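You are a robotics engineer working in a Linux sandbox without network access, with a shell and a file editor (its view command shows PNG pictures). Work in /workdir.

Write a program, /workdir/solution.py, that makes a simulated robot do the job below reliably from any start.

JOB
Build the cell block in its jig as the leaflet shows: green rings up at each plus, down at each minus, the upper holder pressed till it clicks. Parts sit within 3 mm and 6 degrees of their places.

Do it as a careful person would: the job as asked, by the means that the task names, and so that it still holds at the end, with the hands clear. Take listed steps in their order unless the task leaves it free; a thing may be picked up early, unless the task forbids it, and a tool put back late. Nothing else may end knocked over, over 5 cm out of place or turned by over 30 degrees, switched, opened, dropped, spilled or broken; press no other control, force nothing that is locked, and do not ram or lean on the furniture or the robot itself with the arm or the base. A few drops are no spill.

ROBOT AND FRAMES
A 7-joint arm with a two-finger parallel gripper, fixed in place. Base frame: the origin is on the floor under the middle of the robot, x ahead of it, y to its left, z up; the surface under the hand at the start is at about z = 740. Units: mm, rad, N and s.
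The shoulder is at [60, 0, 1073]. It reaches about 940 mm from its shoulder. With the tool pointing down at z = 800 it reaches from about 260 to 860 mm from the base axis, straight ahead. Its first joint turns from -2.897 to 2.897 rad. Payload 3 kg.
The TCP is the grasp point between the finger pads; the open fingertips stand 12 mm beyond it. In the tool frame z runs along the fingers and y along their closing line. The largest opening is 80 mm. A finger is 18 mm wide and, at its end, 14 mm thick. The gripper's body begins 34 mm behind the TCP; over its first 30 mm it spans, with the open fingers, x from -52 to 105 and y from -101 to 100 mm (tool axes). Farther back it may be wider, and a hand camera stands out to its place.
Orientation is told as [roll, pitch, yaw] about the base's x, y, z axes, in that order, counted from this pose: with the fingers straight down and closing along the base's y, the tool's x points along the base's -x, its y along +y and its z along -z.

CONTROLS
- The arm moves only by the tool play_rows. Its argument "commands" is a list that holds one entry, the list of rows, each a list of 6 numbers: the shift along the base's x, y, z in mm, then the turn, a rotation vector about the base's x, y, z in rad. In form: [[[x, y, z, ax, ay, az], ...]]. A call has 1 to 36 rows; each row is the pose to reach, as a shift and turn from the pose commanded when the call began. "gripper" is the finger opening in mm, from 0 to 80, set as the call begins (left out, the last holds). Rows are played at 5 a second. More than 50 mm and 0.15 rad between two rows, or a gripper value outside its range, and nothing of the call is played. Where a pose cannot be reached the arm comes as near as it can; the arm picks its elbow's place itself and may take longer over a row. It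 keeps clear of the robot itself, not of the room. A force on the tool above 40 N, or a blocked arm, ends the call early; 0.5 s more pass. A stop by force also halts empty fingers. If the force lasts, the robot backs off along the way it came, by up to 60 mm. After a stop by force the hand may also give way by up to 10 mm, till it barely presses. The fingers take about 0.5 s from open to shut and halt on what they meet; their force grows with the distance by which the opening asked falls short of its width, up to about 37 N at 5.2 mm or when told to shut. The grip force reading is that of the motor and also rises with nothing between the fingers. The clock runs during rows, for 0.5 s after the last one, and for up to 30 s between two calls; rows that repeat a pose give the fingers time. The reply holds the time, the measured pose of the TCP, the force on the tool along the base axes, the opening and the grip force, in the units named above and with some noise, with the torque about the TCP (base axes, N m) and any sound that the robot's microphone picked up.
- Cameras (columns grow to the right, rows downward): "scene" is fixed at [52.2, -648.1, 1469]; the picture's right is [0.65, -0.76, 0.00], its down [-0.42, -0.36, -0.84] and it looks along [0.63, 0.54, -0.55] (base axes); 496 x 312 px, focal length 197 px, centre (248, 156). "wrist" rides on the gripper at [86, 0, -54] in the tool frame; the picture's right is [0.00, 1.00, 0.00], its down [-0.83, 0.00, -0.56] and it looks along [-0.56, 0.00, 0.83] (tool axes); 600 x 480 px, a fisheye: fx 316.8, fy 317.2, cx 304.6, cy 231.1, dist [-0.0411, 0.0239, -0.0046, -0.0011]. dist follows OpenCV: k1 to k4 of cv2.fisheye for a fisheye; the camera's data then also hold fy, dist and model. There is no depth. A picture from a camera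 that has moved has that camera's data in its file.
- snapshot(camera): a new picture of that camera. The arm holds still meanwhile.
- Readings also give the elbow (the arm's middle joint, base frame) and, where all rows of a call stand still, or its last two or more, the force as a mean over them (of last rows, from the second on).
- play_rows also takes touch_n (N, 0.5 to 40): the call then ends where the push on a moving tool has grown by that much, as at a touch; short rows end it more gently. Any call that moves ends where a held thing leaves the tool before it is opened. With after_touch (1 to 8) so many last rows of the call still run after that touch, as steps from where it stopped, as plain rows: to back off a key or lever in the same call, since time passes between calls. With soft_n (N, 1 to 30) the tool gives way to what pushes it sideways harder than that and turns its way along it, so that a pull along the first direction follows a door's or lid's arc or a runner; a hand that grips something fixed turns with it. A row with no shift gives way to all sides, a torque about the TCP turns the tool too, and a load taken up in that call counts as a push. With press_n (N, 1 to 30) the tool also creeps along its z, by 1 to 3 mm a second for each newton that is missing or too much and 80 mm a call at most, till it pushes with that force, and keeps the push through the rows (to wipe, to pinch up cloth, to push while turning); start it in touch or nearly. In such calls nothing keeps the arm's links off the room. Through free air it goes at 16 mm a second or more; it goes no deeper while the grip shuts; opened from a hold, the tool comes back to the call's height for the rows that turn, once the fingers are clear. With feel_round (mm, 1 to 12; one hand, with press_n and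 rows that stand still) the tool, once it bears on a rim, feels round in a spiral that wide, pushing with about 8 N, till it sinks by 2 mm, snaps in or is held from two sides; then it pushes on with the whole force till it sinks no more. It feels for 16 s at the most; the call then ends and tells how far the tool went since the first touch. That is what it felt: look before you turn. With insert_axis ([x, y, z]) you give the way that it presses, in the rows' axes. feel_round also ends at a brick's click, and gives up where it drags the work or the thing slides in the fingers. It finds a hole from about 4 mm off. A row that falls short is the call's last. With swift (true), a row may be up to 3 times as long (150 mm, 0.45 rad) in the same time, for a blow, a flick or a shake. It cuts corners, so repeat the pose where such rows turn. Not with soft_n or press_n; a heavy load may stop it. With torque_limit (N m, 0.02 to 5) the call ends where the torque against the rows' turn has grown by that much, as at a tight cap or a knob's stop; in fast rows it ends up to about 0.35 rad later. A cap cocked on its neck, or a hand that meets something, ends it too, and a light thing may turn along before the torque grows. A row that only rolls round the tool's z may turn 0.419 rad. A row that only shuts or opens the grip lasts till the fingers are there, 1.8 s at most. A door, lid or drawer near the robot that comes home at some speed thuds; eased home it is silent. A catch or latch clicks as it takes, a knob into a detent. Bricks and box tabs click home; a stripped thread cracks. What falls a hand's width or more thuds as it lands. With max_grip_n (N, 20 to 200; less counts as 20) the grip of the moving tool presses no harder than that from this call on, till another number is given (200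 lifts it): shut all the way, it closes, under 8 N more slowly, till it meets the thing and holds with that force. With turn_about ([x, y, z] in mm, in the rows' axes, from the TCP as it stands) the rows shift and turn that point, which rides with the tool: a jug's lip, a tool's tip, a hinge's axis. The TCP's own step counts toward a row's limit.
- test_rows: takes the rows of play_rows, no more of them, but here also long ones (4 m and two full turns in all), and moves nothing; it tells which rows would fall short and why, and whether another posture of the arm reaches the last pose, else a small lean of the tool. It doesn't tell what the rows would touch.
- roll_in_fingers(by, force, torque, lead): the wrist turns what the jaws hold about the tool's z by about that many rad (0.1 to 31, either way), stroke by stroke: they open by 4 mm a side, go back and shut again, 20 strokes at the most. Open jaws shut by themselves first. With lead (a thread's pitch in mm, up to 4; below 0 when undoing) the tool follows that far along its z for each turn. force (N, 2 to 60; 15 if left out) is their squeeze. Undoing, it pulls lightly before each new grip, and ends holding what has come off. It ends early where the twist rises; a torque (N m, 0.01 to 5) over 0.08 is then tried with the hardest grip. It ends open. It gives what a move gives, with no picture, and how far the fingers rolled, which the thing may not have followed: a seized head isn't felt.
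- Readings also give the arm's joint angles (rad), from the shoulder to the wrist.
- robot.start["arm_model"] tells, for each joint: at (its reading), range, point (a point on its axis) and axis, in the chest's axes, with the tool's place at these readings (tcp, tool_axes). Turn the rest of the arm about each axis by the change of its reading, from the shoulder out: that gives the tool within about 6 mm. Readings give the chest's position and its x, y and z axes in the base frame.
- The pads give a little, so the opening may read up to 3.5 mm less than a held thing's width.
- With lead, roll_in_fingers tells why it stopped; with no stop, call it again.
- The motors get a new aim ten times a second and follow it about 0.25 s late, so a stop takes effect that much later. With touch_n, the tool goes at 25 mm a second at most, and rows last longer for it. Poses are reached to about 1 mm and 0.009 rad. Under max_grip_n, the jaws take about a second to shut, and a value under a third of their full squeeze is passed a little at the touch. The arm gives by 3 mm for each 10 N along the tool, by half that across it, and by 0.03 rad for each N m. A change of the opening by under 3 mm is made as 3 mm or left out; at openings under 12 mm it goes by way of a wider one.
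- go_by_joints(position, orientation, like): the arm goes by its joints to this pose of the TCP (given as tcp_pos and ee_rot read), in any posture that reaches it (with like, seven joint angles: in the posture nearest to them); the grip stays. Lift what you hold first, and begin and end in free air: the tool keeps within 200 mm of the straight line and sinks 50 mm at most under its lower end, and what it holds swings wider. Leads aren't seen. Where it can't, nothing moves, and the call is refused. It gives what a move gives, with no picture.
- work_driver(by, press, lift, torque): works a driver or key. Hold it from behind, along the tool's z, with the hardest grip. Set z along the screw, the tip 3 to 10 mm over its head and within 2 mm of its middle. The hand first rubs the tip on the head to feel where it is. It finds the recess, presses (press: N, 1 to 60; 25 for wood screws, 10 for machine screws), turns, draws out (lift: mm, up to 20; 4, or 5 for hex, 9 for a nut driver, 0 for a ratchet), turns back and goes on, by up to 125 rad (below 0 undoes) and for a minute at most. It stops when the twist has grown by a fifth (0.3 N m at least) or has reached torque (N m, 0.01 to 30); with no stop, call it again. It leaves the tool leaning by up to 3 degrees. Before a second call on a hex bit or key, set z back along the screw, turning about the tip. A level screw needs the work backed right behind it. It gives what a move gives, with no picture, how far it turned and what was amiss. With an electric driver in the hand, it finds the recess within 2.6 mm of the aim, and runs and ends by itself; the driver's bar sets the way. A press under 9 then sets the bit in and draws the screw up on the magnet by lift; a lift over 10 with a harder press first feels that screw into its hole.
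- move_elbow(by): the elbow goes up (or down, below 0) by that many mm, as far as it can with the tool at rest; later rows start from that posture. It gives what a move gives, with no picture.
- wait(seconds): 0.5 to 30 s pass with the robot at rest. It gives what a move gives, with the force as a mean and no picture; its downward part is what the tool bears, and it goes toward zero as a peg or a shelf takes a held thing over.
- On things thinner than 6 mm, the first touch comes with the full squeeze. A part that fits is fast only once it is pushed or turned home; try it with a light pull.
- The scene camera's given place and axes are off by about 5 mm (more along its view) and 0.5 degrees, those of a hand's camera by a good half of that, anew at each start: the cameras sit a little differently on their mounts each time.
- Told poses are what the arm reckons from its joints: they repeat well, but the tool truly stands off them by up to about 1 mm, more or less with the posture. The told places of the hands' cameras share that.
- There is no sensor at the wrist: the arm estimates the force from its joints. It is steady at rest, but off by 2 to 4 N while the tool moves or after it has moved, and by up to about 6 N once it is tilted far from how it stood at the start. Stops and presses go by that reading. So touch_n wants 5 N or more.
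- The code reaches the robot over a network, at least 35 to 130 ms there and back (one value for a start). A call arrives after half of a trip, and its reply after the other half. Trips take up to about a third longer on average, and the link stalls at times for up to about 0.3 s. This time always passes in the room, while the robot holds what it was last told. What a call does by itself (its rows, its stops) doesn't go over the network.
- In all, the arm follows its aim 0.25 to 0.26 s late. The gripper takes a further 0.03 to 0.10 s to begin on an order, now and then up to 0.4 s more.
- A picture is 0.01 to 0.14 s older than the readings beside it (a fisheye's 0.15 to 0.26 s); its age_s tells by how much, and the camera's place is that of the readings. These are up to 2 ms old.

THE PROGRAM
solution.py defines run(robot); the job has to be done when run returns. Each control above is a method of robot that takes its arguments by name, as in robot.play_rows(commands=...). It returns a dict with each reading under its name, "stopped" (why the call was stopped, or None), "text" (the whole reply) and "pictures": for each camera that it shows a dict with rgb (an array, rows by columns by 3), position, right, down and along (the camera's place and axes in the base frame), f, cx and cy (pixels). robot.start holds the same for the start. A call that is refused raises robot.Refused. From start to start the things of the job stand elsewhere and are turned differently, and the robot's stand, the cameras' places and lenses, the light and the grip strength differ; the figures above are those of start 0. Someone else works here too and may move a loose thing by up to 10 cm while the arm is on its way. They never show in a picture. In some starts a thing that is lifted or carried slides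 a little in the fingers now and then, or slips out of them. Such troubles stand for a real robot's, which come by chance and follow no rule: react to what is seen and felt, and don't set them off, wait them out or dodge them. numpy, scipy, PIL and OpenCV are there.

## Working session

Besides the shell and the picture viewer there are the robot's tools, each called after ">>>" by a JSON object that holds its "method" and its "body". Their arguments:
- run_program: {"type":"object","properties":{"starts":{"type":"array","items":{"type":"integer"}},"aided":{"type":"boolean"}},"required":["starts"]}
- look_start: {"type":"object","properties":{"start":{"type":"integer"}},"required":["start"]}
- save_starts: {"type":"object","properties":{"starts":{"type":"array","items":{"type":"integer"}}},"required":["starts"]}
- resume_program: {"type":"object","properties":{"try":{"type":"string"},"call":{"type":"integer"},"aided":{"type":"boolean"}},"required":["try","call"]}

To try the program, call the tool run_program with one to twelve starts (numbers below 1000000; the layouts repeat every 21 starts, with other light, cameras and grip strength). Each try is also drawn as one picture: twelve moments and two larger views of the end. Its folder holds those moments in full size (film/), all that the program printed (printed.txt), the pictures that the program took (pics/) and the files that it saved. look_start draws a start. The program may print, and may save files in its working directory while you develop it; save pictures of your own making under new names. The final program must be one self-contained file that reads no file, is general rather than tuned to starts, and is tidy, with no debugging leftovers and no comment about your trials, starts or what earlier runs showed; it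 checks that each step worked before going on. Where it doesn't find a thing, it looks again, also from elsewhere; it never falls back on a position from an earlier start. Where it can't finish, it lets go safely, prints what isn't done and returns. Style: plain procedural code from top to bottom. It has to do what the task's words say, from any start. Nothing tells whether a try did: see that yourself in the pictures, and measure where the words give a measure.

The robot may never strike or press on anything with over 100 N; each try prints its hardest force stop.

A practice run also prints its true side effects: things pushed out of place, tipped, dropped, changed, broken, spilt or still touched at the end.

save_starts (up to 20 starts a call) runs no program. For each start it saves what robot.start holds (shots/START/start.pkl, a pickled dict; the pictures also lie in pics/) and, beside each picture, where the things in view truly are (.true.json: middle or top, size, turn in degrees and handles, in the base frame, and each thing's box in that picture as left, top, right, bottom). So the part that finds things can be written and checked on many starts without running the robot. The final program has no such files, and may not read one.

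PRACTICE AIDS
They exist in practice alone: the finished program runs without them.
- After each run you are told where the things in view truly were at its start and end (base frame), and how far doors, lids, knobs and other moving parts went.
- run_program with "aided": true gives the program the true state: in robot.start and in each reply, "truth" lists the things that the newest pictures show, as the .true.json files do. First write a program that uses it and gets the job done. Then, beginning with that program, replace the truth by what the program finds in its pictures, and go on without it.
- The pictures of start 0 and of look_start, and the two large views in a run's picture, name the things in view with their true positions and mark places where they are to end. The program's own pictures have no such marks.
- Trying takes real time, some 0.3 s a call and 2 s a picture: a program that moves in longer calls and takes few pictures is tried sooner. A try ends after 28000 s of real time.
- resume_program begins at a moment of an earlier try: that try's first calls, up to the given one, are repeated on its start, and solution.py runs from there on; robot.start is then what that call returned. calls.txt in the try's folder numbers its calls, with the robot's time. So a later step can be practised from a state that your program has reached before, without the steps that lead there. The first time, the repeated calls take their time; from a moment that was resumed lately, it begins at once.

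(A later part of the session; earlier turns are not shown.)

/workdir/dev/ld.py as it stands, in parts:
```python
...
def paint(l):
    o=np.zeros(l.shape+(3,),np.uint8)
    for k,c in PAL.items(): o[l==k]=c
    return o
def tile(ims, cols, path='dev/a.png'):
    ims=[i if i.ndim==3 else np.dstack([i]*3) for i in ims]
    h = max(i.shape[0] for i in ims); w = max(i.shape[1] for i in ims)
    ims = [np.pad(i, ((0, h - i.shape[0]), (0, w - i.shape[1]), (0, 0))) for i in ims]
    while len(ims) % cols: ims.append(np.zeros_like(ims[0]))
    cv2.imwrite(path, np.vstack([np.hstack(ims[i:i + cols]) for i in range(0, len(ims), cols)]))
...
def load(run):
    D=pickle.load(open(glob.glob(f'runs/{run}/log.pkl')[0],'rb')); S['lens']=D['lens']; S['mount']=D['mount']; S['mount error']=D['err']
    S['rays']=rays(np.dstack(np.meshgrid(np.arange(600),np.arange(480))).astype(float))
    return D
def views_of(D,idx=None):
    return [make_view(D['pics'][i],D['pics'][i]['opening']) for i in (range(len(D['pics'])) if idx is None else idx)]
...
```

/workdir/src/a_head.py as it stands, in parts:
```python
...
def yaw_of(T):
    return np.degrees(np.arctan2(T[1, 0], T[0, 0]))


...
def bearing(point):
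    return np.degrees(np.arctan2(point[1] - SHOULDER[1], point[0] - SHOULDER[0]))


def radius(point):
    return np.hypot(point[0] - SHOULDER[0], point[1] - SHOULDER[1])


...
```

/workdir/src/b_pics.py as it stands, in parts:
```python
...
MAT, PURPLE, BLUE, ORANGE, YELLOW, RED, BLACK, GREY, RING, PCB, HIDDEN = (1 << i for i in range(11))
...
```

```bash
cd /workdir && cat src/h_hand.py
```

```text
# ---------------------------------------------------------------- picking and placing

# For each kind, heights over its seat: where it hovers for a last look, and where it may first touch.
HOVER = {'lower holder': 30, 'cell': 85, 'board': 90, 'upper holder': 35, 'plate': 30}
ENTRY = {'lower holder': 8, 'cell': 13.5, 'board': 70.5, 'upper holder': 10, 'plate': 3}


def locate(item, views):
    """Measure a thing where it is expected."""
    T, share = refit(item, views)
    debug('locate', item['kind'], T[:3, 3] - item['pose'][:3, 3], round(share, 2))
    if share < 0.4:
        raise Trouble(f"the {item['kind']} is not where it was")
    item['pose'] = T


def locate_from_above(item, views):
    """Edge-on the board looks like the mat, so from above it is followed by its stand."""
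    seen = S['stand'] if item['kind'] == 'board' else item
    offset = inv(seen['pose']) @ item['pose']
    locate(seen, views)
    item['pose'] = seen['pose'] @ offset


def pick(item, hold):
    """Take a last look at a thing, come straight down on it and grip it."""
    T = tool_on(item, hold)
    yaw, *lean = angles_of(T)
    over = within_reach(facing(T[:3, 3], yaw, 150, 8, lean))
    points = obstacles(T[:3, 3])
    while over[2, 3] < CRUISE and any(clearance(U, hold['opening'], points) < 10
                                      for U in leg(over, raised(T, over[2, 3] - T[2, 3]), 15) + [over]):
        over = raised(over, 15)
    views = [look_from(over, gripper=float(hold['opening']))]
    locate_from_above(item, views)
    T = tool_on(item, hold)
    glide(raised(T, over[2, 3] - T[2, 3]), raised(T, 45), pace=20)
    views.append(look())
    locate_from_above(item, views[1:])
    locate_from_above(item, views)
    T = tool_on(item, hold)
    glide(raised(T, 25), touch_n=12)
    settle(raised(T, 25), 0.4)
    glide(T, pace=5, touch_n=12)
    close_on(item, hold)


def close_on(item, hold):
    """Shut the fingers. They centre and square the thing, so only errors along their faces remain."""
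    error = as_step(inv(S['aim']) @ S['tool'])
    grip = inv(nudge(error * (1, 0, 1, 0, 1, 0))) @ hold['grip']
    width = fingers(0)
    debug('pick', item['kind'], error, 'width', width, S['reading']['gripper_force'])
    if not -4 < width - hold['width'] < 2:
        raise Trouble(f"the fingers missed the {item['kind']}")
    S['held'], item['hold'], item['pose'] = item, dict(hold, grip=grip, skew=np.eye(3)), S['tool'] @ grip


def lift():
    glide(raised(S['aim'], 25), pace=8)


def over_the_block(item, view):
    """The board's lit edge is as pale as the mat; over the jig, though, any green will do for it."""
    if item['kind'] != 'board':
        return view
    return dict(view, label=np.where(view['label'] & (MAT | RING), PCB, view['label']))


def board_overhang(board, view, height):
    """How much farther toward the camera than expected the held board's green runs, at this height on it."""
    grip, x = board['hold']['grip'], np.arange(40, 105, 0.25)
    lines = [[(np.sign(grip[0, 0]) * u, v, height) for u in x] for v in np.arange(-4.5, 4.6, 0.5)]
    pixels = project(move(inv(camera_of(view)) @ view['tool'] @ grip, lines)).astype(np.float32)
    r, g, b = cv2.split(cv2.remap(view['rgb'], pixels, None, cv2.INTER_LINEAR))
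    green = ((g - np.maximum(r, b)) / (g + 20)).max(0) > 0.12
    return x[np.cumsum(green - 0.7).argmax()] - 76.9


def measure_board(board, view):
    """Edge-on, the held board shows just how it stands sideways and where it ends; tells whether it hangs true."""
    grip = board['hold']['grip']
    board['pose'] = view['tool'] @ grip
    T, share = fit(board, [over_the_block(board, view)], [0, 1, 0, 0.25, 0, 0.25], nearby(board), (5, 3, 2), inv(grip))
    board['hold']['grip'] = inv(view['tool']) @ T
    overhang = board_overhang(board, view, 0)
    debug('board', as_step(board['hold']['grip'] @ inv(grip)), round(share, 2), 'overhang', overhang)
    board['hold']['grip'] = pose((np.clip(overhang, -8, 8), 0, 0)) @ board['hold']['grip']
    return abs(overhang) < 2.5


def measure_grip(item, view):
    """Find how the held thing sits in the fingers: as it was gripped, unless it has clearly slid or swung."""
    item['pose'] = view['tool'] @ item['hold']['grip']
    pivot, others, view = inv(item['hold']['grip']), nearby(item), over_the_block(item, view)
    trials = [(0, 0, [0.2, 1, 0.3, 0.6, 0.2, 0.6], 0.0), (0, 0, [0.4, 1, 2, 0.6, 5, 0.6], 0.06)]
    trials += [(slide, swing, [0.4, 1, 3, 0.6, 5, 0.6], 0.12)
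               for slide, swing in [(4 * k, 0) for k in range(5)] + [(0, a) for a in (-16, -8, 8, 16)]]
    fits = []
    for slide, swing, spread, penalty in trials:
        start = raised(view['tool'] @ pose(rotation=turn('y', swing)) @ item['hold']['grip'], -slide)
        T, share = fit(thing(item['kind'], start), [view], spread, others, (10, 6, 3, 2) if penalty else (5, 3, 2), pivot)
        fits.append((share - penalty, T))
    share, T = max(fits, key=lambda result: result[0])
    debug('grip', as_step(inv(view['tool']) @ T @ pivot), [round(float(f[0]), 2) for f in fits])
    if share < 0.3:
        raise Trouble(f"the {item['kind']} is not in the fingers as it should be")
    item['pose'], item['hold']['grip'] = T, inv(view['tool']) @ T


def measure_base(base, view):
    """Where the view shows the thing that is built on. Its place is noted; its height is known and stays."""
    cells = known('cell', placed=True) if base['kind'] == 'lower holder' else []
    # The upper holder hides all but one end of the block and the jig, which does not tell how they are turned.
    hidden = S['held'] is not None and S['held']['kind'] == 'upper holder'
    T, share = refit(base, [view], 1.0, 0.5, (4, 3, 2), cells + [S['jig']] * hidden, may_turn=not hidden)
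    debug('base', as_step(inv(base['pose']) @ T), round(share, 2))
    if share < 0.3:
        raise Trouble(f"the {base['kind']} is not where it was")
    if not hidden:
        change = levelled(T, base['pose'][2, 3]) @ inv(base['pose'])
        for member in [base] + cells:
            member['pose'] = change @ member['pose']
    return T


def push_down(goal, force, pace=2):
    """Go down toward a pose until the push reaches this force; returns the height that is left."""
    follow(leg(S['aim'], goal, pace) + [goal] * 2, touch_n=force)
    return S['tool'][2, 3] - goal[2, 3]


def thread_board(board, goal):
    """Enter the board between the posts: one corner first, that corner against its post, then the other."""
    grip = board['hold']['grip']
    side, seat = np.sign(grip[0, 0]), raised(goal, -board['hold']['drop']) @ grip
    glide(*(seat @ pose((side * shift, 0, height))
            @ turned(np.eye(4), turn('y', side * tilt), np.array([side * 77, 0, 0])) @ inv(grip)
            for shift, height, tilt in ((-2, 73.5, 3), (-2, 65.5, 3), (1.2, 65.5, 3), (1.2, 65.5, 1.5), (1.2, 65, 0),
                                        (0, 64, 0))), pace=1.5)


def lower(item, goal):
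    """Lower a held thing into its seat; tells whether it is in."""
    kind = item['kind']
    if kind == 'upper holder':
        left = push_down(raised(goal, -2), 14) - 2
        debug('down', as_step(inv(goal) @ S['tool']), S['reading']['contact_force'])
        return left < 7
    if kind == 'board':
        thread_board(item, goal)
        debug('threaded', as_step(inv(goal) @ S['tool']), S['reading']['contact_force'])
    slack = min(4, (ENTRY[kind] - item['hold']['drop']) / 2)
    left = push_down(raised(goal, -1), 9) - 1
    debug('down', as_step(inv(goal) @ S['tool']), S['reading']['contact_force'])
    if kind == 'board':
        overhang = board_overhang(item, look(), 54)
        debug('overhang', overhang)
        return left < slack and abs(overhang) < 4
    if left > slack:
        follow([S['aim']] * 4, press_n=9, feel_round=3, insert_axis=[0, 0, -1])
        S['aim'] = S['tool']
        debug('felt', as_step(inv(goal) @ S['tool']), [l for l in S['reading']['text'].split('\n') if 'touch' in l])
    return S['tool'][2, 3] < goal[2, 3] + slack


def let_go():
    """Open the fingers a little and draw them off."""
    item, S['held'] = S['held'], None
    fingers(max(item.pop('hold')['width'] + 6, 12))
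    lift()


def hover_over(item, base, seats):
    """Carry the held thing over the one of its seats (poses on the thing `base`) that suits the hand best."""
    _, seat = best_seat(item['hold'], [base['pose'] @ seat for seat in seats], obstacles(base['pose'][:3, 3], item))
    travel(raised(seat, HOVER[item['kind']]) @ inv(item['hold']['grip']))
    return inv(base['pose']) @ seat


def insert(item, base, seats):
    """Line the held thing up with its seat by sight, and lower it in."""
    kind, seat = item['kind'], hover_over(item, base, seats)
    for _ in range(6):
        view = look()
        if kind != 'board':
            measure_grip(item, view)
        elif not measure_board(item, view):
            regrip_board(item)
            seat = hover_over(item, base, seats)
            continue
        T = measure_base(base, view) @ seat @ inv(item['hold']['grip'])
        glide(raised(T, HOVER[kind]), pace=12)
        if not follow(leg(S['aim'], raised(T, ENTRY[kind] + 3), 5), touch_n=12):
            settle(raised(T, ENTRY[kind] + 3))
            debug('settled', as_step(inv(raised(T, ENTRY[kind] + 3)) @ S['tool']), S['reading']['contact_force'])
            if lower(item, raised(T, item['hold']['drop'])):
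                item['pose'] = base['pose'] @ seat
                return
        glide(raised(S['aim'], T[2, 3] + HOVER[kind] - S['aim'][2, 3]), pace=8)
    raise Trouble(f'the {kind} would not go in')


def land(item, seats, force=8):
    """Carry the held thing to one of these poses on the mat, and lower it till it bears."""
    hold = item['hold']
    _, seat = best_seat(dict(hold, drop=0), seats, obstacles(seats[0][:3, 3], item))
    travel(raised(seat, 40) @ inv(hold['grip']))
    if item['kind'] != 'board':
        measure_grip(item, look())
    T = seat @ inv(hold['grip'])
    glide(raised(T, 40), pace=12, touch_n=12)
    if not follow(leg(S['aim'], raised(T, 15), 5), touch_n=12):
        settle(raised(T, 15), 0.4)
    push_down(raised(T, -force / 4), force, 1.5)
    debug('landed', as_step(inv(T) @ S['tool']), S['reading']['contact_force'])
    item['pose'] = seat


def regrip_board(board):
    """Stand the held board on the mat, which squares it, and take it anew: from straight above, by its middle."""
    land(board, on_the_mat(board, 1), 12)
    hold = max(grasps(board), key=lambda hold: tool_on(board, hold)[:3, 1] @ S['aim'][:3, 1])
    fingers(12)
    S['held'] = None
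    glide(tool_on(board, hold), pace=8)
    settle(tool_on(board, hold), 0.4)
    close_on(board, hold)
    lift()


def on_the_mat(item, sign):
    """The poses in which a thing can be left at a free spot; for a cell, `sign` tells which end is up."""
    rest = np.eye(4)
    if item['kind'] == 'cell':
        rest = pose((0, 0, 35), turn('x', 90 - 90 * sign)) if sign else pose((0, 0, 10.5), item['pose'][:3, :3])
    x, y, z = free_spot(item)
    return [flat(x, y, z, yaw) @ rest for yaw in range(0, 360, 15)]


def cells_in_the_way(item, seats):
    """The loose cells that have to go before the hand can get at a thing."""
    cells = [cell for cell in known('cell', placed=False) if cell is not item]
    cells.sort(key=lambda cell: np.linalg.norm(cell['pose'][:3, 3] - item['pose'][:3, 3]))
    for count in range(5):
        hold = choose_grasp(item, seats, grasps(item, roughly=True), cells[:count])
        if hold is not None:
            return [cell for cell in cells[:count]
                    if clearance(tool_on(item, hold), hold['opening'], move(cell['pose'], cloud('cell'))) < 2]
    raise Trouble(f"the {item['kind']} is out of reach")


def move_aside(item, seats):
    hold = choose_grasp(item, seats, grasps(item, roughly=True))
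    if hold is None:
        raise Trouble(f"the {item['kind']} is out of reach")
    debug('nearer', item['kind'], item['pose'][:3, 3], angles_of(tool_on(item, hold)), as_step(pose(rotation=hold['skew']))[3:], seats[0][:3, 3])
    pick(item, hold)
    lift()
    land(item, seats)
    let_go()


def make_room(item, sign):
    for cell in cells_in_the_way(item, on_the_mat(item, sign)):
        move_aside(cell, on_the_mat(cell, end_up(cell)))


def bring_nearer(item, sign):
    """Move a thing that is too far off, hemmed in or lying to where it can be gripped properly."""
    if end_up(item) == 0 and choose_grasp(item, on_the_mat(item, sign), grasps(item, roughly=True)) is None:
        make_room(item, 0)
        # The hand can stand a cell up best when the end that has to go up points away from the robot.
        move_aside(item, [T for T in on_the_mat(item, 0) if sign * T[:2, 2] @ unit(T[:2, 3] - SHOULDER[:2]) > 0.3])
    make_room(item, sign)
    move_aside(item, on_the_mat(item, sign))
```

```bash
cd /workdir && cat src/i_job.py; cat dev/mk.py dev/main.py dev/ed.py dev/ld.py; ls dev runs
```

```text
# ---------------------------------------------------------------- the job

def leaflet_steps(signs):
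    """What is built in, in order: a name, the kind of part, what it goes on, its poses there, and a cell's sign."""
    steps = [('lower holder', 'lower holder', 'jig', [flat(0, 0, 1.8, yaw) for yaw in (0, 180)], 1)]
    for sign, mark in ((1, 'plus'), (-1, 'minus')):
        steps += [(f'{mark} cell in the {row} row, column {column + 1}', 'cell', 'lower holder',
                   [flat(COLUMNS[column], v, 36.9, yaw) @ pose(rotation=turn('x', 90 - 90 * sign))
                    for yaw in range(0, 360, 15)], sign)
                  for row, v in (('far', 17.5), ('near', -17.5)) for column in range(6) if signs[column] == sign]
    steps += [('board', 'board', 'lower holder', [flat(0, 0, 2, yaw) for yaw in (0, 180)], 1),
              ('upper holder', 'upper holder', 'lower holder', [flat(0, 0, 62.6, yaw) for yaw in (0, 180)], 1)]
    return steps + [(f'nickel plate {k + 1}', 'plate', 'upper holder', [flat(u, 0, 11.7, yaw) for yaw in (0, 180)], 1)
                    for k, u in enumerate(POCKETS)]


def inspect_board(board):
    """Look at one face of the board from two sides, and measure its upper edge and its stand."""
    middle = move(board['pose'], (0, 0, 25))
    yaw = bearing(middle) + wrap(yaw_of(board['pose']) + 90 - bearing(middle), 180)
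    views = [look_from(within_reach(facing(middle, yaw + side, 230, 35))) for side in (-30, 30)]
    locate(board, views)
    S['stand']['pose'], _ = max((refit(thing('stand', board['pose'] @ pose((u, 0, -7.5))), views, reaches=(12, 6, 3, 2))
                                 for u in (0, -15, 15, -30, 30)), key=lambda result: result[1])
    T, _ = fit(board, views, [2, 2, 0.3, 1.5, 0, 1], nearby(board), (5, 3, 2))
    debug('inspect', as_step(inv(board['pose']) @ T), as_step(inv(T) @ S['stand']['pose']))
    board['pose'] = levelled(T @ pose((0, 0, 60)), TABLE + 7.5)


def choose_part(kind, seats, sign):
    """A loose part for these seats and the grasp for it. The farthest part that will do goes first."""
    parts = sorted(known(kind, placed=False), key=lambda item: -radius(item['pose'][:3, 3]))
    upright = [item for item in parts if end_up(item) == sign]
    lying = [item for item in parts if end_up(item) == 0]
    if not upright + lying:
        raise Trouble(f'no {kind} was found')
    for item in upright:
        if kind == 'board':
            inspect_board(item)
        hold = choose_grasp(item, seats, grasps(item))
        if hold is not None:
            return item, hold
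    if kind == 'board':
        make_room(item, sign)
        return item, choose_grasp(item, on_the_mat(item, sign), grasps(item, roughly=True))
    bring_nearer((lying + upright)[-1], sign)
    return None, None


def clicked():
    return bool(S['heard'] & {'snap', 'click'})


def press_home(holder):
    """Press on the upper holder with the shut fingers till it clicks, keeping it in the middle of the block."""
    glide(raised(S['aim'], 25))
    seen, share = refit(thing(holder['kind'], raised(holder['pose'], 3)), [look()], 2.0, 3.0)
    debug('resting', seen[:3, 3] - holder['pose'][:3, 3], round(share, 2))
    if share < 0.4 or seen[2, 3] > holder['pose'][2, 3] + 7:
        raise Trouble('the upper holder does not sit on the cells')
    middle = tool_pose(move(holder['pose'], (0, 0, 23.7)), angles_of(S['aim'])[0])
    T = pose((seen - holder['pose'])[:3, 3] * (1, 1, 0)) @ middle
    fingers(0)
    glide(raised(T, 10), pace=8, touch_n=12)
    settle(raised(T, 10), 0.4)
    rest = S['reading']['contact_force'][2]
    for height in range(3, -14, -2):
        stopped = follow([raised(T, height)] * 3)
        push = S['reading']['contact_force'][2] - rest
        debug('press', height, (S['tool'] - middle)[:3, 3], S['reading']['contact_force'])
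        if stopped or clicked() or push > 30:
            break
        if push > 3:
            T = pose((middle - S['tool'])[:3, 3] * (0.7, 0.7, 0)) @ T
    for pace in (2, 5):
        if not clicked():
            glide(raised(T, 10))
            push_down(raised(T, -20), 38, pace)
            debug('hard press', (S['tool'] - middle)[:3, 3], S['reading']['contact_force'])
    glide(raised(middle, 15), pace=8)
    if not clicked():
        raise Trouble('the upper holder did not click')


def confirm(item):
    """Check by sight that a thing sits where it was put."""
    glide(raised(S['aim'], 25))
    views = [look()]
    for yaw in (60, -30, None):
        T, share = refit(item, [over_the_block(item, view) for view in views], rise=2.0)
        off = T[:3, 3] - item['pose'][:3, 3]
        debug('placed', off, as_step(inv(item['pose']) @ T)[3:], round(share, 2))
        if share > 0.4 and np.linalg.norm(off[:2]) < 3 and abs(off[2]) < 4:
            if item['kind'].endswith('holder'):
                item['pose'] = levelled(T, item['pose'][2, 3])
            item['placed'] = True
            return
        if yaw is not None:
            middle = item['pose'][:3, 3]
            views.append(look_from(facing(middle, bearing(middle) + yaw, 220, 20)))
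    raise Trouble(f"the {item['kind']} does not sit in its place")


def inspect_block(holder):
    """Look straight down on the block, and measure where its cells stand."""
    middle = move(holder['pose'], (0, 0, 72))
    yaw = bearing(middle) + 30 + wrap(yaw_of(holder['pose']) - bearing(middle) - 30, 180)
    view = look_from(facing(middle, yaw, 170, 25), gripper=80.0)
    measure_base(holder, view)
    S['jig']['pose'], _ = refit(S['jig'], [view], 1.0, 0.3, (5, 3, 2), may_turn=False)


def build_in(kind, base_kind, seats, sign):
    base = known(base_kind, placed=True)[0]
    if kind == 'upper holder':
        inspect_block(base)
    for _ in range(2):
        item, hold = choose_part(kind, [base['pose'] @ seat for seat in seats], sign)
        if hold is not None:
            break
    else:
        raise Trouble(f'the {kind} cannot be gripped')
    debug('PART', kind, item['pose'][:3, 3], angles_of(tool_on(item, hold)), inv(hold['grip'])[:3, 3])
    pick(item, hold)
    lift()
    if kind == 'board' and not hold['drop']:
        regrip_board(item)
    S['heard'] = set()
    insert(item, base, seats)
    let_go()
    if kind == 'upper holder' and not clicked():
        press_home(item)
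    confirm(item)
    if kind.endswith('holder') and abs(wrap(yaw_of(item['pose']) - yaw_of(base['pose']))) > 90:
        item['pose'] = item['pose'] @ flat(0, 0, 0, 180)


def clear_hand():
    """After a step went wrong: put down what is still held, and raise the hand."""
    item = S['held']
    if item is not None and S['reading']['opening'] > item['hold']['width'] - 4:
        glide(above(S['aim']), pace=12)
        item['pose'] = S['aim'] @ item['hold']['grip']
        try:
            land(item, on_the_mat(item, end_up(item)))
        except Trouble:
            push_down(raised(S['aim'], -40), 8)
    S['held'] = None
    fingers(min(80, max(S['reading']['opening'] + 8, 14)))
    glide(above(S['aim']), pace=12)


def prepare(robot):
    """Find the jig, calibrate on it and survey the bench; returns the steps to do."""
    S.update(robot=robot, held=None, heard=set())
    note(robot.start)
    S['aim'] = S['tool']
    learn_camera(robot.start['pictures']['wrist'], S['tool'])
    jig = S['jig'] = find_jig(make_view(robot.start['pictures']['wrist'], robot.start['opening']))
    steps = leaflet_steps(read_marks(jig, calibrate(jig)))
    jig['placed'], S['things'] = True, [jig]
    take_stock()
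    return steps


def do_step(name, *step):
    """Do one step; after a mishap, take stock anew and try again."""
    for _ in range(5):
        try:
            debug('STEP', name)
            build_in(*step)
            return
        except Trouble as trouble:
            print(f'{name}: {trouble}')
            clear_hand()
            take_stock()
            debug(checkpoint('stock'))
    raise Trouble(f'gave up on the {name}')


def run(robot):
    steps = [('whole block',)]
    try:
        steps = prepare(robot)
        while steps:
            debug(checkpoint(steps=steps))
            do_step(*steps[0])
            steps.pop(0)
        print('The cell block is built.')
    except (Trouble, robot.Refused) as trouble:
        print(f'Stopped: {trouble}. Not done:', '; '.join(step[0] for step in steps))
    try:
        clear_hand()
    except (Trouble, robot.Refused) as trouble:
        print(f'The hand could not be cleared: {trouble}')
import sys,glob,base64,zlib
"""mk.py main.py [run call]"""
s=''.join(open(f).read() for f in sorted(glob.glob('/workdir/src/*.py')))+open('/workdir/dev/hook.py').read()
if len(sys.argv)>2:
    d=open(glob.glob(f'/workdir/runs/{sys.argv[2]}/state_{sys.argv[3]}.pkl')[0],'rb').read()
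    s+=f'RESUME=({sys.argv[3]},{base64.b64encode(d)!r})\n'
open('/workdir/solution.py','w').write(s+open(sys.argv[1]).read())
_run, _prepare = run, prepare
def prepare(robot):
    if RESUME:
        restore(robot); S.setdefault('heard',set()); return S['steps']
    return _prepare(Proxy(robot))
def run(robot):
    import sys, io
    out=sys.stdout; log=open('full.txt','w')
    class Tee:
        def write(s,t):
            log.write(t); log.flush()
        def flush(s): pass
    sys.stdout=Tee()
    try: _run(robot); debug('END', S['reading']['t'])
    finally:
        sys.stdout=out; dump()
        lines=open('full.txt').read().split('\n')
        print('\n'.join(l[:150] for l in lines if l and not l.startswith(('[','chest','stopped in')))[-500:])
def sub(p, a, b, count=1):
    p='/workdir/src/'+p; s=open(p).read(); assert a in s, (p,a); open(p,'w').write(s.replace(a,b,count))
def cut(p, a, b, new=''):
    p='/workdir/src/'+p; s=open(p).read(); i=s.index(a); j=s.index(b,i) if b else len(s); open(p,'w').write(s[:i]+new+s[j:])
A,B,C,Dd,Ee,F,G,H,I='a_head.py b_pics.py c_models.py d_fit.py e_arm.py f_find.py g_plan.py h_hand.py i_job.py'.split()
import glob, pickle, sys, os
os.chdir('/workdir')
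for f in sorted(glob.glob('/workdir/src/*.py')): exec(compile(open(f).read(), f, 'exec'), globals())
PAL={MAT:(60,110,60),PURPLE:(200,0,200),BLUE:(255,80,0),ORANGE:(0,140,255),YELLOW:(0,255,255),RED:(0,0,255),BLACK:(0,0,0),GREY:(200,200,200),PCB:(0,255,0),RING:(200,255,150),HIDDEN:(90,60,60)}
def paint(l):
    o=np.zeros(l.shape+(3,),np.uint8)
    for k,c in PAL.items(): o[l==k]=c
    return o
def tile(ims, cols, path='dev/a.png'):
    ims=[i if i.ndim==3 else np.dstack([i]*3) for i in ims]
    h = max(i.shape[0] for i in ims); w = max(i.shape[1] for i in ims)
    ims = [np.pad(i, ((0, h - i.shape[0]), (0, w - i.shape[1]), (0, 0))) for i in ims]
    while len(ims) % cols: ims.append(np.zeros_like(ims[0]))
    cv2.imwrite(path, np.vstack([np.hstack(ims[i:i + cols]) for i in range(0, len(ims), cols)]))
import time, json
def startpic(s):
    d=pickle.load(open(f'shots/{s}/start.pkl','rb'))
    return d
def toolof(r): return pose(r['tcp_pos'], Rotation.from_euler('xyz', r['ee_rot']).as_matrix() @ FINGERS_DOWN)
def begin(s):
    d=startpic(s); learn_camera(d['pictures']['wrist'], toolof(d)); return d
TRUTH=pickle.load(open('dev/truth.pkl','rb'))
def overlay(view,items,others=(),sc=3,pad=15,g=.8,reach=2,crop=None):
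    O=[outline(view,it,list(items)+list(others)) for it in items]
    uv=np.vstack([o[1] for o in O])
    if not len(uv): return np.zeros((5,5,3),np.uint8)
    x0,y0=np.maximum(uv.min(0)-pad,0).astype(int); x1,y1=np.minimum(uv.max(0)+pad,[600,480]).astype(int)
    if crop: x0,y0,x1,y1=crop
    im=(255*np.clip(view['rgb'][y0:y1,x0:x1,::-1]/255.,0,1)**g).astype(np.uint8)
    im=cv2.resize(im,None,fx=sc,fy=sc,interpolation=cv2.INTER_CUBIC)
    for P,px,n,c in O:
        if not len(P): continue
        out,ok=find_edges(view,px,n,c,reach)
        for (u,v),o,k in zip(px,out,ok):
            cv2.circle(im,(int(((u-x0+.5)*sc-.5)*16),int(((v-y0+.5)*sc-.5)*16)),16,(0,0,255) if k and abs(o)<.6 else (0,255,255) if k else (255,255,0),-1,cv2.LINE_AA,4)
    return im
np.set_printoptions(precision=2,suppress=True,linewidth=170)
def survey_of(s,run='008'):
    begin(s); L,T=pickle.load(open(f'runs/{run}_start{s}/views.pkl','rb'))
    return [make_view(p,p.get('opening',80)) for t,p in L],T
def load(run):
    D=pickle.load(open(glob.glob(f'runs/{run}/log.pkl')[0],'rb')); S['lens']=D['lens']; S['mount']=D['mount']; S['mount error']=D['err']
    S['rays']=rays(np.dstack(np.meshgrid(np.arange(600),np.arange(480))).astype(float))
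    return D
def views_of(D,idx=None):
    return [make_view(D['pics'][i],D['pics'][i]['opening']) for i in (range(len(D['pics'])) if idx is None else idx)]
def desc(T):
    z=T[:3,2]; return f'[{T[0,3]:.2f} {T[1,3]:.2f} {T[2,3]:.2f} yaw {yaw_of(T):.2f} tilt {np.degrees(z[0]):.2f} {np.degrees(z[1]):.2f}]'
def debug(*a): print(*a)
dev:
a.png
b.png
bundle.py
cal.pkl
col.py
ed.py
err0.pkl
ex1.py
ex2.py
ex3.py
felt.py
fit.py
hook.py
jig.pkl
jigs.pkl
ld.py
lib.py
m0.png
m1.png
m_b2.py
m_board.py
m_jig.py
m_low.py
m_press.py
m_rest.py
m_up.py
main.py
mk.py
mont.py
mv.py
reach.py
show.py
slides.py
t1.py
t10.py
t11.py
t12.py
t13.py
t14.py
t15.py
t16.py
t17.py
t18.py
t19.py
t2.py
t20.py
t21.py
t22.py
t23.py
t24.py
t25.py
t26.py
t27.py
t28.py
t29.py
t3.py
t30.py
t31.py
t32.py
t33.py
t34.py
t4.py
t5.py
t6.py
t7.py
t8.py
t9.py
things.pkl
truth.pkl
v5.pkl

runs:
002_start1
003_start0
004_start0
005_start0
006_start0
007_start0
007_start13
007_start15
007_start17
007_start2
007_start8
008_start13
008_start15
008_start17
008_start2
009_start0
009_start13
009_start15
009_start16
009_start2
009_start6
010_start0
010_start16
011_start1
011_start13
011_start16
011_start2
012_start16
013_start16
014_start16
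015_start16
016_start16
017_start16
018_start0
018_start15
018_start17
018_start2
019_start7
020_start0
020_start1
020_start13
020_start16
020_start2
020_start6
021_start1
022_start2
023_start10
023_start11
023_start12
023_start13
023_start14
023_start18
023_start3
023_start4
023_start5
023_start7
023_start8
023_start9
```

```bash
cd /workdir && cat dev/hook.py; cat dev/felt.py; cat dev/t25.py; ls runs/023_start5; cat runs/023_start5/full.txt | tail -40 | cut -c1-220
```

```text
# ---- development hooks
import pickle, time, base64, zlib
LOG=[]; TR={}; CALLS=[0]; RESUME=None
_make_view=make_view
def make_view(picture, opening):
    v=_make_view(picture, opening); q=dict(picture); q['opening']=opening; q['call']=CALLS[0]
    q['things']=pickle.loads(pickle.dumps(S.get('things',[]))); q.pop('truth',None); LOG.append(q); v['n']=len(LOG)-1
    return v
def debug(*a):
    if a[0] is not None: print(f'[{CALLS[0]} p{len(LOG)-1}]',*a)
class Proxy:
    def __init__(s,r): s.r=r
    def __getattr__(s,k):
        f=getattr(s.r,k)
        if k not in ('play_rows','snapshot','wait','go_by_joints','move_elbow','test_rows'): return f
        def g(**kw):
            r=f(**kw); CALLS[0]+=1
            for t in r.get('truth',[]): TR[(t['name'],tuple(t['centre']))]=t
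            S['truth']=r.get('truth',S.get('truth'))
            snd={q:r[q] for q in r if 'sound' in q or 'heard' in q}
            if (r.get('stopped') and 'as much as was asked' not in r['stopped']) or any(snd.values()) or 'click' in r['text'] or 'thud' in r['text']: debug('>>',str(r['stopped'])[:60],snd,r['tcp_pos'])
            return r
        return g
def dump(**more):
    pickle.dump(dict(pics=LOG,truth=list(TR.values()),mount=S['mount'],lens=S['lens'],err=S['mount error'],things=S.get('things'),**more),open('log.pkl','wb'))
def checkpoint(tag='',steps=None):
    if steps is not None: S['steps']=steps
    open(f'state_{CALLS[0]}.pkl','wb').write(zlib.compress(pickle.dumps({k:v for k,v in S.items() if k not in('robot','rays','clouds','survey')}|{'survey':[dict(v,rgb=None) for v in S['survey']]}))); debug('CHECKPOINT',tag)
def restore(robot):
    S.update(pickle.loads(zlib.decompress(base64.b64decode(RESUME[1])))); CALLS[0]=RESUME[0]
    S['robot']=Proxy(robot); S['rays']=rays(np.dstack(np.meshgrid(np.arange(600),np.arange(480))).astype(float))
np.set_printoptions(precision=2,suppress=True,linewidth=170)
def desc(T):
    z=T[:3,2]; return f'[{T[0,3]:.2f} {T[1,3]:.2f} {T[2,3]:.2f} yaw {yaw_of(T):.2f} tilt {np.degrees(z[0]):.2f} {np.degrees(z[1]):.2f}]'
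import glob,re,sys,numpy as np
np.set_printoptions(precision=2,suppress=True,linewidth=170)
num=lambda s:np.array([float(a) for a in s.replace(',',' ').split()])
n=0;D=[];Z={}
for f in sorted(glob.glob('/workdir/runs/%s*/full.txt'%sys.argv[1])):
    kind=None
    for l in open(f):
        m=re.search(r'\] PART (\w+).*\[(.*?)\] \[(.*?)\]$',l.strip())
        if m: kind=m.group(1); sh=abs(num(m.group(3))[2])>38; lean=np.hypot(*num(m.group(2))[1:])
        m=re.search(r'\] (grip|base|settled|down|felt) \[(.*?)\]',l)
        if m and kind=='cell':
            Z[m.group(1)]=num(m.group(2))
            if m.group(1)=='down': n+=1; D.append(np.r_[Z['down'],Z['settled'],sh,lean])
            if m.group(1)=='felt': print(f.split('/')[3][4:],l.split(']')[0],'shallow' if sh else '',round(lean),'grip',Z['grip'][[0,1,3,4]],'base',Z['base'][:2],'set',Z['settled'][:2],'down',Z['down'][:3],'felt',Z['felt'][:3])
D=np.array(D); print(n,'shallow',D[:,12].sum()); ok=D[:,2]>-2; print(D[ok].mean(0),D[ok].std(0))
exec(open('/workdir/dev/ld.py').read())
def held(D,i):
    v=views_of(D,[i])[0]; S['things']=D['pics'][i]['things']
    it=[t for t in S['things'] if 'hold' in t and 'placed' not in t][0]; it['pose']=v['tool']@it['hold']['grip']; return v,it
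if __name__=='__main__' and len(sys.argv)==1:
    ims=[]
    D=load('011_start13'); v,it=held(D,38); ims.append(overlay(v,[it],sc=1.5,crop=(100,60,500,460)))
    D=load('011_start16'); 
    for i in (60,64): v,it=held(D,i); ims.append(overlay(v,[it],nearby(it),sc=1.5,crop=(100,60,500,460)))
    v=views_of(D,[67])[0]; S['things']=D['pics'][67]['things']; ims.append(overlay(v,known('board')+known('stand'),sc=1.5,crop=(100,0,500,400)))
    D=load('011_start2'); v,it=held(D,52); ims.append(overlay(v,known('lower holder'),S['things'],sc=1.5,crop=(100,0,500,400)))
    D=load('011_start1'); v=best_views(views_of(D,range(56,64)),np.array([931,-108,775.]),1)[0];S['things']=D['things']; ims.append(overlay(v,known('leaflet')+known('cell'),sc=1.25,crop=(60,0,540,480)))
    c=[c for c in known('cell',False) if c['pose'][0,3]>900][0]; print(move(inv(known('leaflet')[0]['pose']@pose(rotation=turn('x',30))),c['pose'][:3,3]), desc(known('leaflet')[0]['pose']))
    tile(ims,3)
calls.txt
film
film.png
full.txt
log.pkl
pics
printed.txt
solution.py
state_101.pkl
state_119.pkl
state_140.pkl
state_158.pkl
state_179.pkl
state_200.pkl
state_219.pkl
state_239.pkl
state_256.pkl
state_26.pkl
state_277.pkl
state_295.pkl
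state_326.pkl
state_365.pkl
state_398.pkl
state_416.pkl
state_434.pkl
state_452.pkl
state_47.pkl
state_470.pkl
state_70.pkl
[331 p83] locate cell [-0.02  0.1   0.25] 0.66
[336 p83] pick cell [ 0.12  0.07  0.1  -0.24  0.01  0.16] width 19.9 43.4
[340 p84] grip [ 1.4   1.38  0.42 -0.19  0.32  0.25] [0.86, 0.83, 0.77, 0.78, 0.3, 0.33, 0.14, 0.15, 0.78, 0.77, 0.77]
[344 p84] landed [-0.05  0.17  0.61  0.09  0.08  0.08] [-2.3, 1.3, 4.9]
[346 p84] PART cell [416.44 431.92 775.  ] [75. -0.  0.] [ -0.    0.  -38.5]
[348 p85] locate cell [ 0.25  0.42 -0.48] 0.9
[350 p86] locate cell [-0.18  0.11 -0.45] 0.8
[350 p86] locate cell [ 0.09 -0.02 -0.01] 0.83
[354 p86] pick cell [ 0.09 -0.13 -0.14  0.11  0.17 -0.  ] width 19.9 42.8
[357 p87] grip [ 0.35  1.62  0.17  1.24  0.51 -0.1 ] [0.58, 0.53, 0.46, 0.45, 0.22, 0.24, 0.19, 0.18, 0.31, 0.28, 0.32]
[357 p87] base [0.29 0.12 0.48 0.   0.   0.07] 0.74
[360 p87] settled [ 0.1  -0.01  0.28 -0.08  0.22 -0.04] [0.8, 1.6, 0.4]
[361 p87] down [-0.15 -0.18  1.37 -0.14 -0.01 -0.05] [1.7, -0.3, -0.1]
[365 p88] placed [-1.07  0.35 -0.3 ] [ 0. -0.  0.] 0.78
[365 p88] CHECKPOINT 
[365 p88] STEP board
[369 p90] locate board [0.05 0.13 0.49] 0.88
[369 p90] inspect [-0.01  0.42  0.11  1.04  0.   -0.01] [ 0.18 -0.63 -6.42 -1.04 -0.01 -0.56]
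[369 p90] PART board [619.88 609.24 747.5 ] [ 28.15   6.6  -12.34] [-0.    0.   67.17]
[371 p91] locate stand [-0.29  0.24  0.28] 0.95
[373 p92] locate stand [ 0.1   0.12 -0.05] 0.94
[373 p92] locate stand [-0.04 -0.04  0.03] 0.94
[378 p92] pick board [-0.02  0.38  0.03 -0.16 -0.09 -0.18] width 0.8 42.7
[380 p92] >> stopped in row 11: the held thing left the tool; the command {'heard': 'thud'} [498.7, 487.8, 920.7]
board: the board slipped out of the fingers
[398 p100] CHECKPOINT stock
[398 p100] STEP board
board: no board was found
[416 p108] CHECKPOINT stock
[416 p108] STEP board
board: no board was found
[434 p116] CHECKPOINT stock
[434 p116] STEP board
board: no board was found
[452 p124] CHECKPOINT stock
[452 p124] STEP board
board: no board was found
[470 p132] CHECKPOINT stock
Stopped: gave up on the board. Not done: board; upper holder; nickel plate 1; nickel plate 2; nickel plate 3
[472 p132] END 936.9
```

View /workdir/start0/pics/000_scene.png

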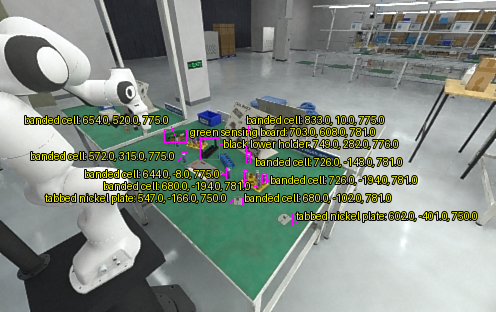

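```bash
cd /workdir && grep -n "slipped" -B3 runs/023_start11/full.txt | cut -c1-200; cat runs/023_start5/printed.txt | tail -30 | cut -c1-250; cat > dev/t35.py <<'E'
exec(open('/workdir/dev/ld.py').read())
ims=[]
for r in ('023_start5','023_start11'):
    D=load(r); n=len(D['pics']); V=views_of(D,range(n-8,n))
    sc=[((v['label']==PCB).sum(),k) for k,v in enumerate(V)]; print(sc)
    for _,k in sorted(sc)[::-1][:2]:
        ims.append(np.clip(V[k]['rgb'][...,::-1],0,255).astype(np.uint8))
    ims.append(paint(V[sorted(sc)[-1][1]]['label']))
tile(ims,3)
E
python dev/t35.py
```

```text
7-[30 p15] locate lower holder [ 0.12  0.22 -0.23] 0.92
8-[33 p15] pick lower holder [ 0.06 -0.05  0.35  0.17  0.    0.04] width 4.5 40.6
9-[35 p15] >> stopped in row 9: the held thing left the tool; the commande {'heard': 'thud'} [624.6, 297.2, 919.2]
10:lower holder: the lower holder slipped out of the fingers
--
100-[206 p53] locate cell [ 0.03 -0.11  0.06] 0.84
101-[209 p53] pick cell [-0.24  0.24  0.29 -0.02  0.13 -0.1 ] width 20.0 39.7
102-[210 p53] >> stopped in row 6: the held thing left the tool; the commande {} [719.8, 494.0, 840.9]
103:minus cell in the far row, column 2: the cell slipped out of the fingers
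--
197-[418 p93] landed [-0.88  0.02 -0.1   0.06 -0.    0.14] [-1.0, -2.3, 8.0]
198-[421 p93] pick board [-0.18 -0.19 -0.4   0.    0.    0.11] width 0.7 40.3
199-[423 p93] >> stopped in row 10: the held thing left the tool; the command {'heard': 'thud'} [489.8, 311.4, 920.3]
200:board: the board slipped out of the fingers
plus cell in the far row, column 3: the cell slipped out of the fingers
minus cell in the near row, column 6: the cell slipped out of the fingers
board: the board slipped out of the fingers
board: no board was found
board: no board was found
board: no board was found
board: no board was found
Stopped: gave up on the board. Not done: board; upper holder; nickel plate 1; nickel plate 2; nickel plate 3
[(np.int64(222), 0), (np.int64(8), 1), (np.int64(0), 2), (np.int64(0), 3), (np.int64(0), 4), (np.int64(19), 5), (np.int64(837), 6), (np.int64(2463), 7)]
[(np.int64(528), 0), (np.int64(7), 1), (np.int64(1), 2), (np.int64(0), 3), (np.int64(0), 4), (np.int64(0), 5), (np.int64(102), 6), (np.int64(551), 7)]
```

View /workdir/dev/a.png

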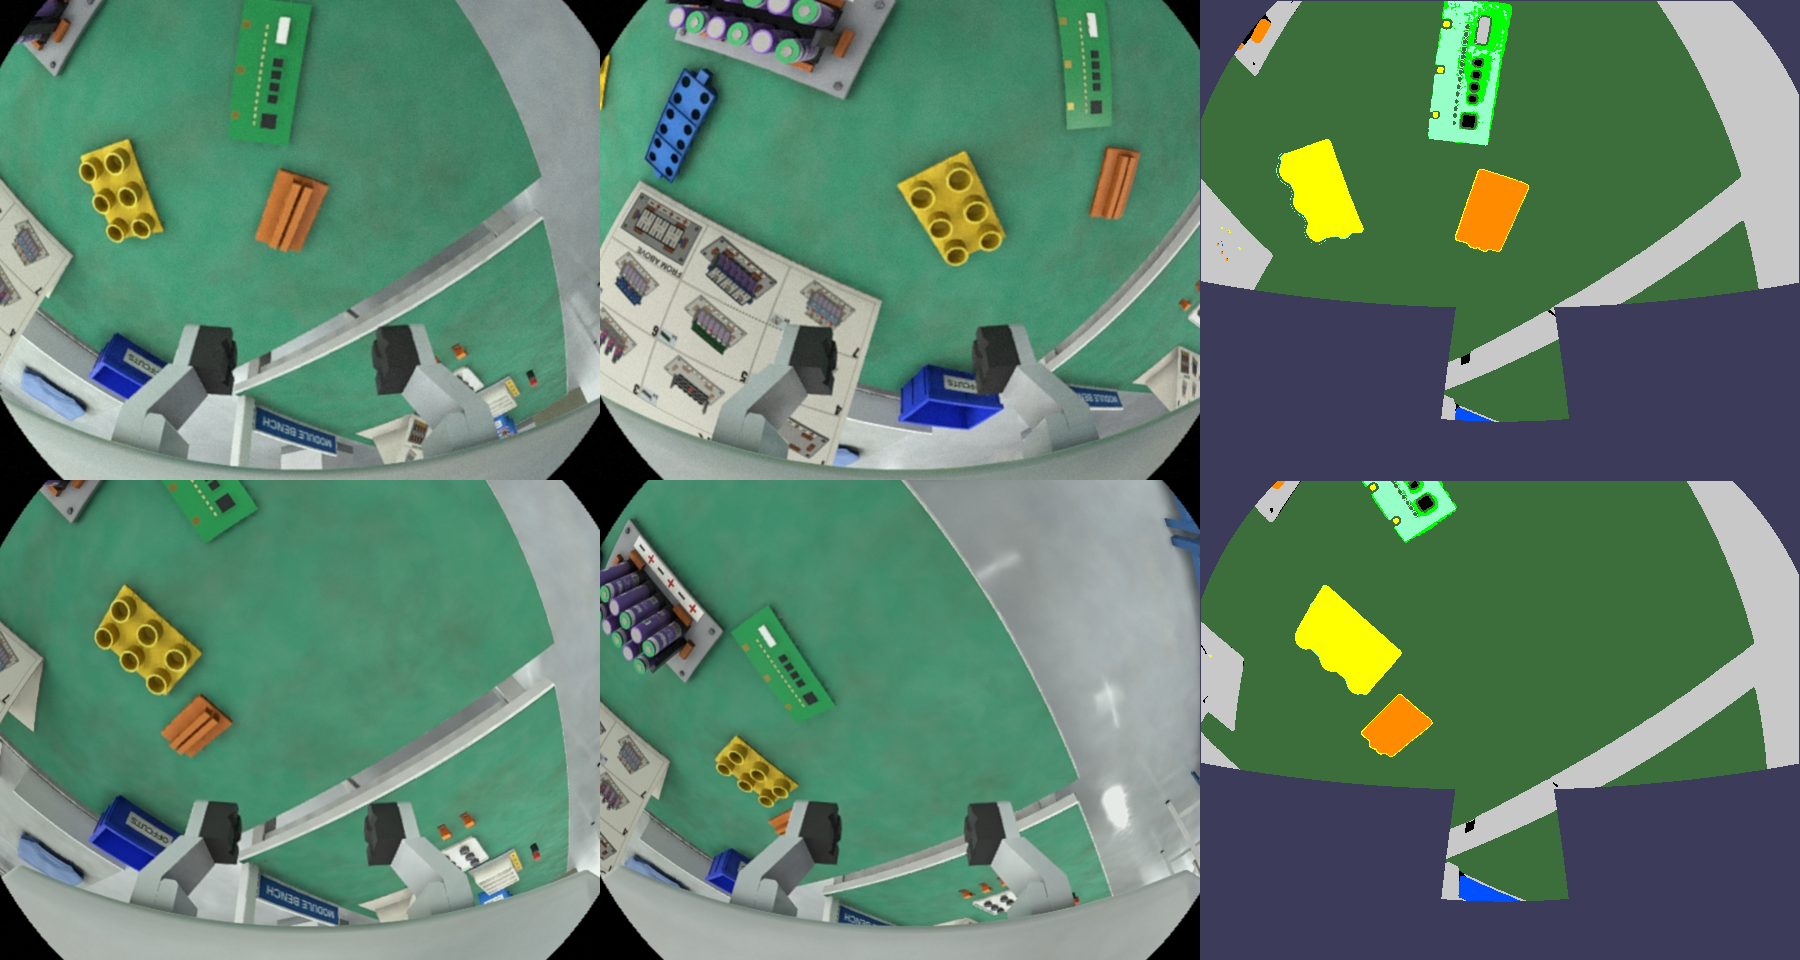

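```bash
cd /workdir && python - <<'E'
import pickle,numpy as np
d=pickle.load(open('shots/0/start.pkl','rb'))
print(d.keys()); 
for k,v in d['arm_model'].items(): print(k,v)
E
cat dev/reach.py | head -60; grep -n "out of reach" -B6 runs/023_start4/full.txt | cut -c1-260 | head -40; python - <<'E'
import pickle,numpy as np
T=pickle.load(open('/workdir/dev/truth.pkl','rb'))
for s in sorted(T):
    for t in T[s]:
        if 'jig' in t['name']: c=np.array(t['centre']); print(s,c, round(np.hypot(c[0]-60,c[1])), round(np.degrees(np.arctan2(c[1],c[0]-60))), {k:t[k] for k in t if 'turn' in k or 'yaw' in k})
E
```

```text
dict_keys(['stopped', 'text', 't', 'tcp_pos', 'ee_rot', 'contact_force', 'torque', 'opening', 'gripper_force', 'joint angles', 'elbow', 'chest position', 'chest axes', 'pictures', 'arm_model'])
at [0.77615, -0.2803, 0.00663, 2.46807, 0.00227, 0.95382, 0.78138]
range [[-2.86234, 2.86234], [-1.72788, 1.72788], [-2.86234, 2.86234], [0.10472, 3.03687], [-2.86234, 2.86234], [-0.57596, 3.12414], [-3.64774, 2.07694]]
point [[60.0, 0.0, 0.0], [60.0, 0.0, 0.0], [-2.4, -61.3, 303.7], [53.8, -5.3, 326.5], [310.0, 249.0, 171.6], [310.0, 249.0, 171.6], [372.4, 310.9, 64.6]]
axis [[0.0, 0.0, 1.0], [-0.7005, 0.7136, 0.0], [-0.1975, -0.1938, 0.961], [-0.7051, 0.7091, -0.0018], [0.5792, 0.5744, -0.5785], [-0.7041, 0.7101, 0.0], [0.0, 0.0, -1.0]]
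slides [False, False, False, False, False, False, False]
tcp [372.4, 310.9, -35.4]
tool_axes [[-1.0, 0.0001, 0.0], [0.0001, 1.0, 0.0], [0.0, 0.0, -1.0]]
import sys; sys.path.insert(0,'dev')
from lib import *
SH=np.array([60,0,1073.])
def stretch(p,z):
    f=p-207*z-SH; a=f@z; return np.hypot(a,np.linalg.norm(f-a*z)-88)
T={}
for s in range(20):
    seen={}
    for c in ['scene','wrist']:
        for t in json.load(open(f'shots/{s}/pics/000_{c}.true.json'))['things']: seen[(t['name'],tuple(t['centre']))]=t
    T[s]=list(seen.values())
    b=[t for t in T[s] if 'board' in t['name']][0]; y=np.radians(b['yaw']); d=np.array([np.cos(y),np.sin(y),0]); c=np.array(b['centre'])
    if d@(c-SH)<0: d=-d
    out=[]
    for off in (0,30,60):
        out.append([int(stretch(np.array([c[0],c[1],812])-off*d,d*np.sin(np.radians(t))+[0,0,-np.cos(np.radians(t))])) for t in (0,15,30,45)])
    cs=sorted([(int(np.hypot(t['centre'][0]-60,t['centre'][1])),t['tilt'],int(t['centre'][2])) for t in T[s] if 'cell' in t['name']])[::-1]
    h=[t for t in T[s] if 'lower' in t['name']][0]
    print(s,out,cs[:3],len(cs),sum(c[1]==0 for c in cs),sum(c[2]==775 for c in cs),'low',int(np.hypot(h['centre'][0]-60,h['centre'][1])), 'ni',[int(np.hypot(t['centre'][0]-60,t['centre'][1])) for t in T[s] if 'nickel' in t['name']])
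pickle.dump(T,open('dev/truth.pkl','wb'))
170-[337 p77] settled [-0.6   0.1  -0.35  0.13  0.22 -0.18] [0.1, -2.0, 0.5]
171-[338 p77] down [-0.08 -0.39  1.06  0.13  0.22 -0.18] [0.7, -0.7, 0.6]
172-[342 p78] placed [ 0.24 -0.01  0.88] [ 0. -0.  0.] 0.81
173-[342 p78] CHECKPOINT 
174-[342 p78] STEP minus cell in the near row, column 6
175-[342 p78] nearer cell [495.15  72.18 751.83] [182.33   1.51 -36.97] [0. 0. 0.] [408.01 438.73 775.  ]
176:minus cell in the near row, column 6: the arm stopped: out of reach
177:Stopped: the arm stopped: out of reach. Not done: minus cell in the near row, column 6; board; upper holder; nickel plate 1; nickel plate 2; nickel plate 3
```

```bash
cd /workdir && tail -8 runs/023_start4/calls.txt | cut -c1-400; python - <<'E'
exec(open('/workdir/dev/ld.py').read())
for r in sorted(glob.glob('runs/02[03]_start*')):
    D=load(r[5:]); j=[t for t in D['things'] if t['kind']=='jig'][0]; p=j['pose'][:3,3]
    print(r, p, round(radius(p)), round(bearing(p)), round(yaw_of(j['pose'])))
E
```

```text
342 682.2 s snapshot
343 691.2 s play_rows
344 696.9 s play_rows
345 698.5 s play_rows
346 701.3 s play_rows
347 704.9 s play_rows
348 706.3 s play_rows
349 707.5 s play_rows
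runs/020_start0 [595.58 150.29 748.39] 556 16 -90
runs/020_start1 [594.47  98.9  748.21] 544 10 -90
runs/020_start13 [594.69 100.62 748.21] 544 11 -90
runs/020_start16 [595.24 100.19 748.43] 545 11 -90
runs/020_start2 [594.86 201.28 748.19] 571 21 -90
runs/020_start6 [646.17  99.75 748.19] 595 10 -90
runs/023_start10 [595.69  99.99 748.2 ] 545 11 -90
runs/023_start11 [594.64 150.29 748.19] 555 16 -90
runs/023_start12 [595.85  99.68 748.16] 545 11 -90
runs/023_start13 [595.18 100.59 748.23] 545 11 -90
runs/023_start14 [595.08 150.12 748.41] 556 16 -90
runs/023_start18 [595.62 150.07 748.59] 556 16 -90
runs/023_start3 [644.02 100.5  748.36] 593 10 -90
runs/023_start4 [595.76 149.36 748.19] 556 16 -90
runs/023_start5 [645.2  151.   748.22] 604 14 -90
runs/023_start7 [595.48  99.87 748.4 ] 545 11 -90
runs/023_start8 [594.55  99.81 748.35] 544 11 -90
runs/023_start9 [595.38 100.16 748.6 ] 545 11 -90
```

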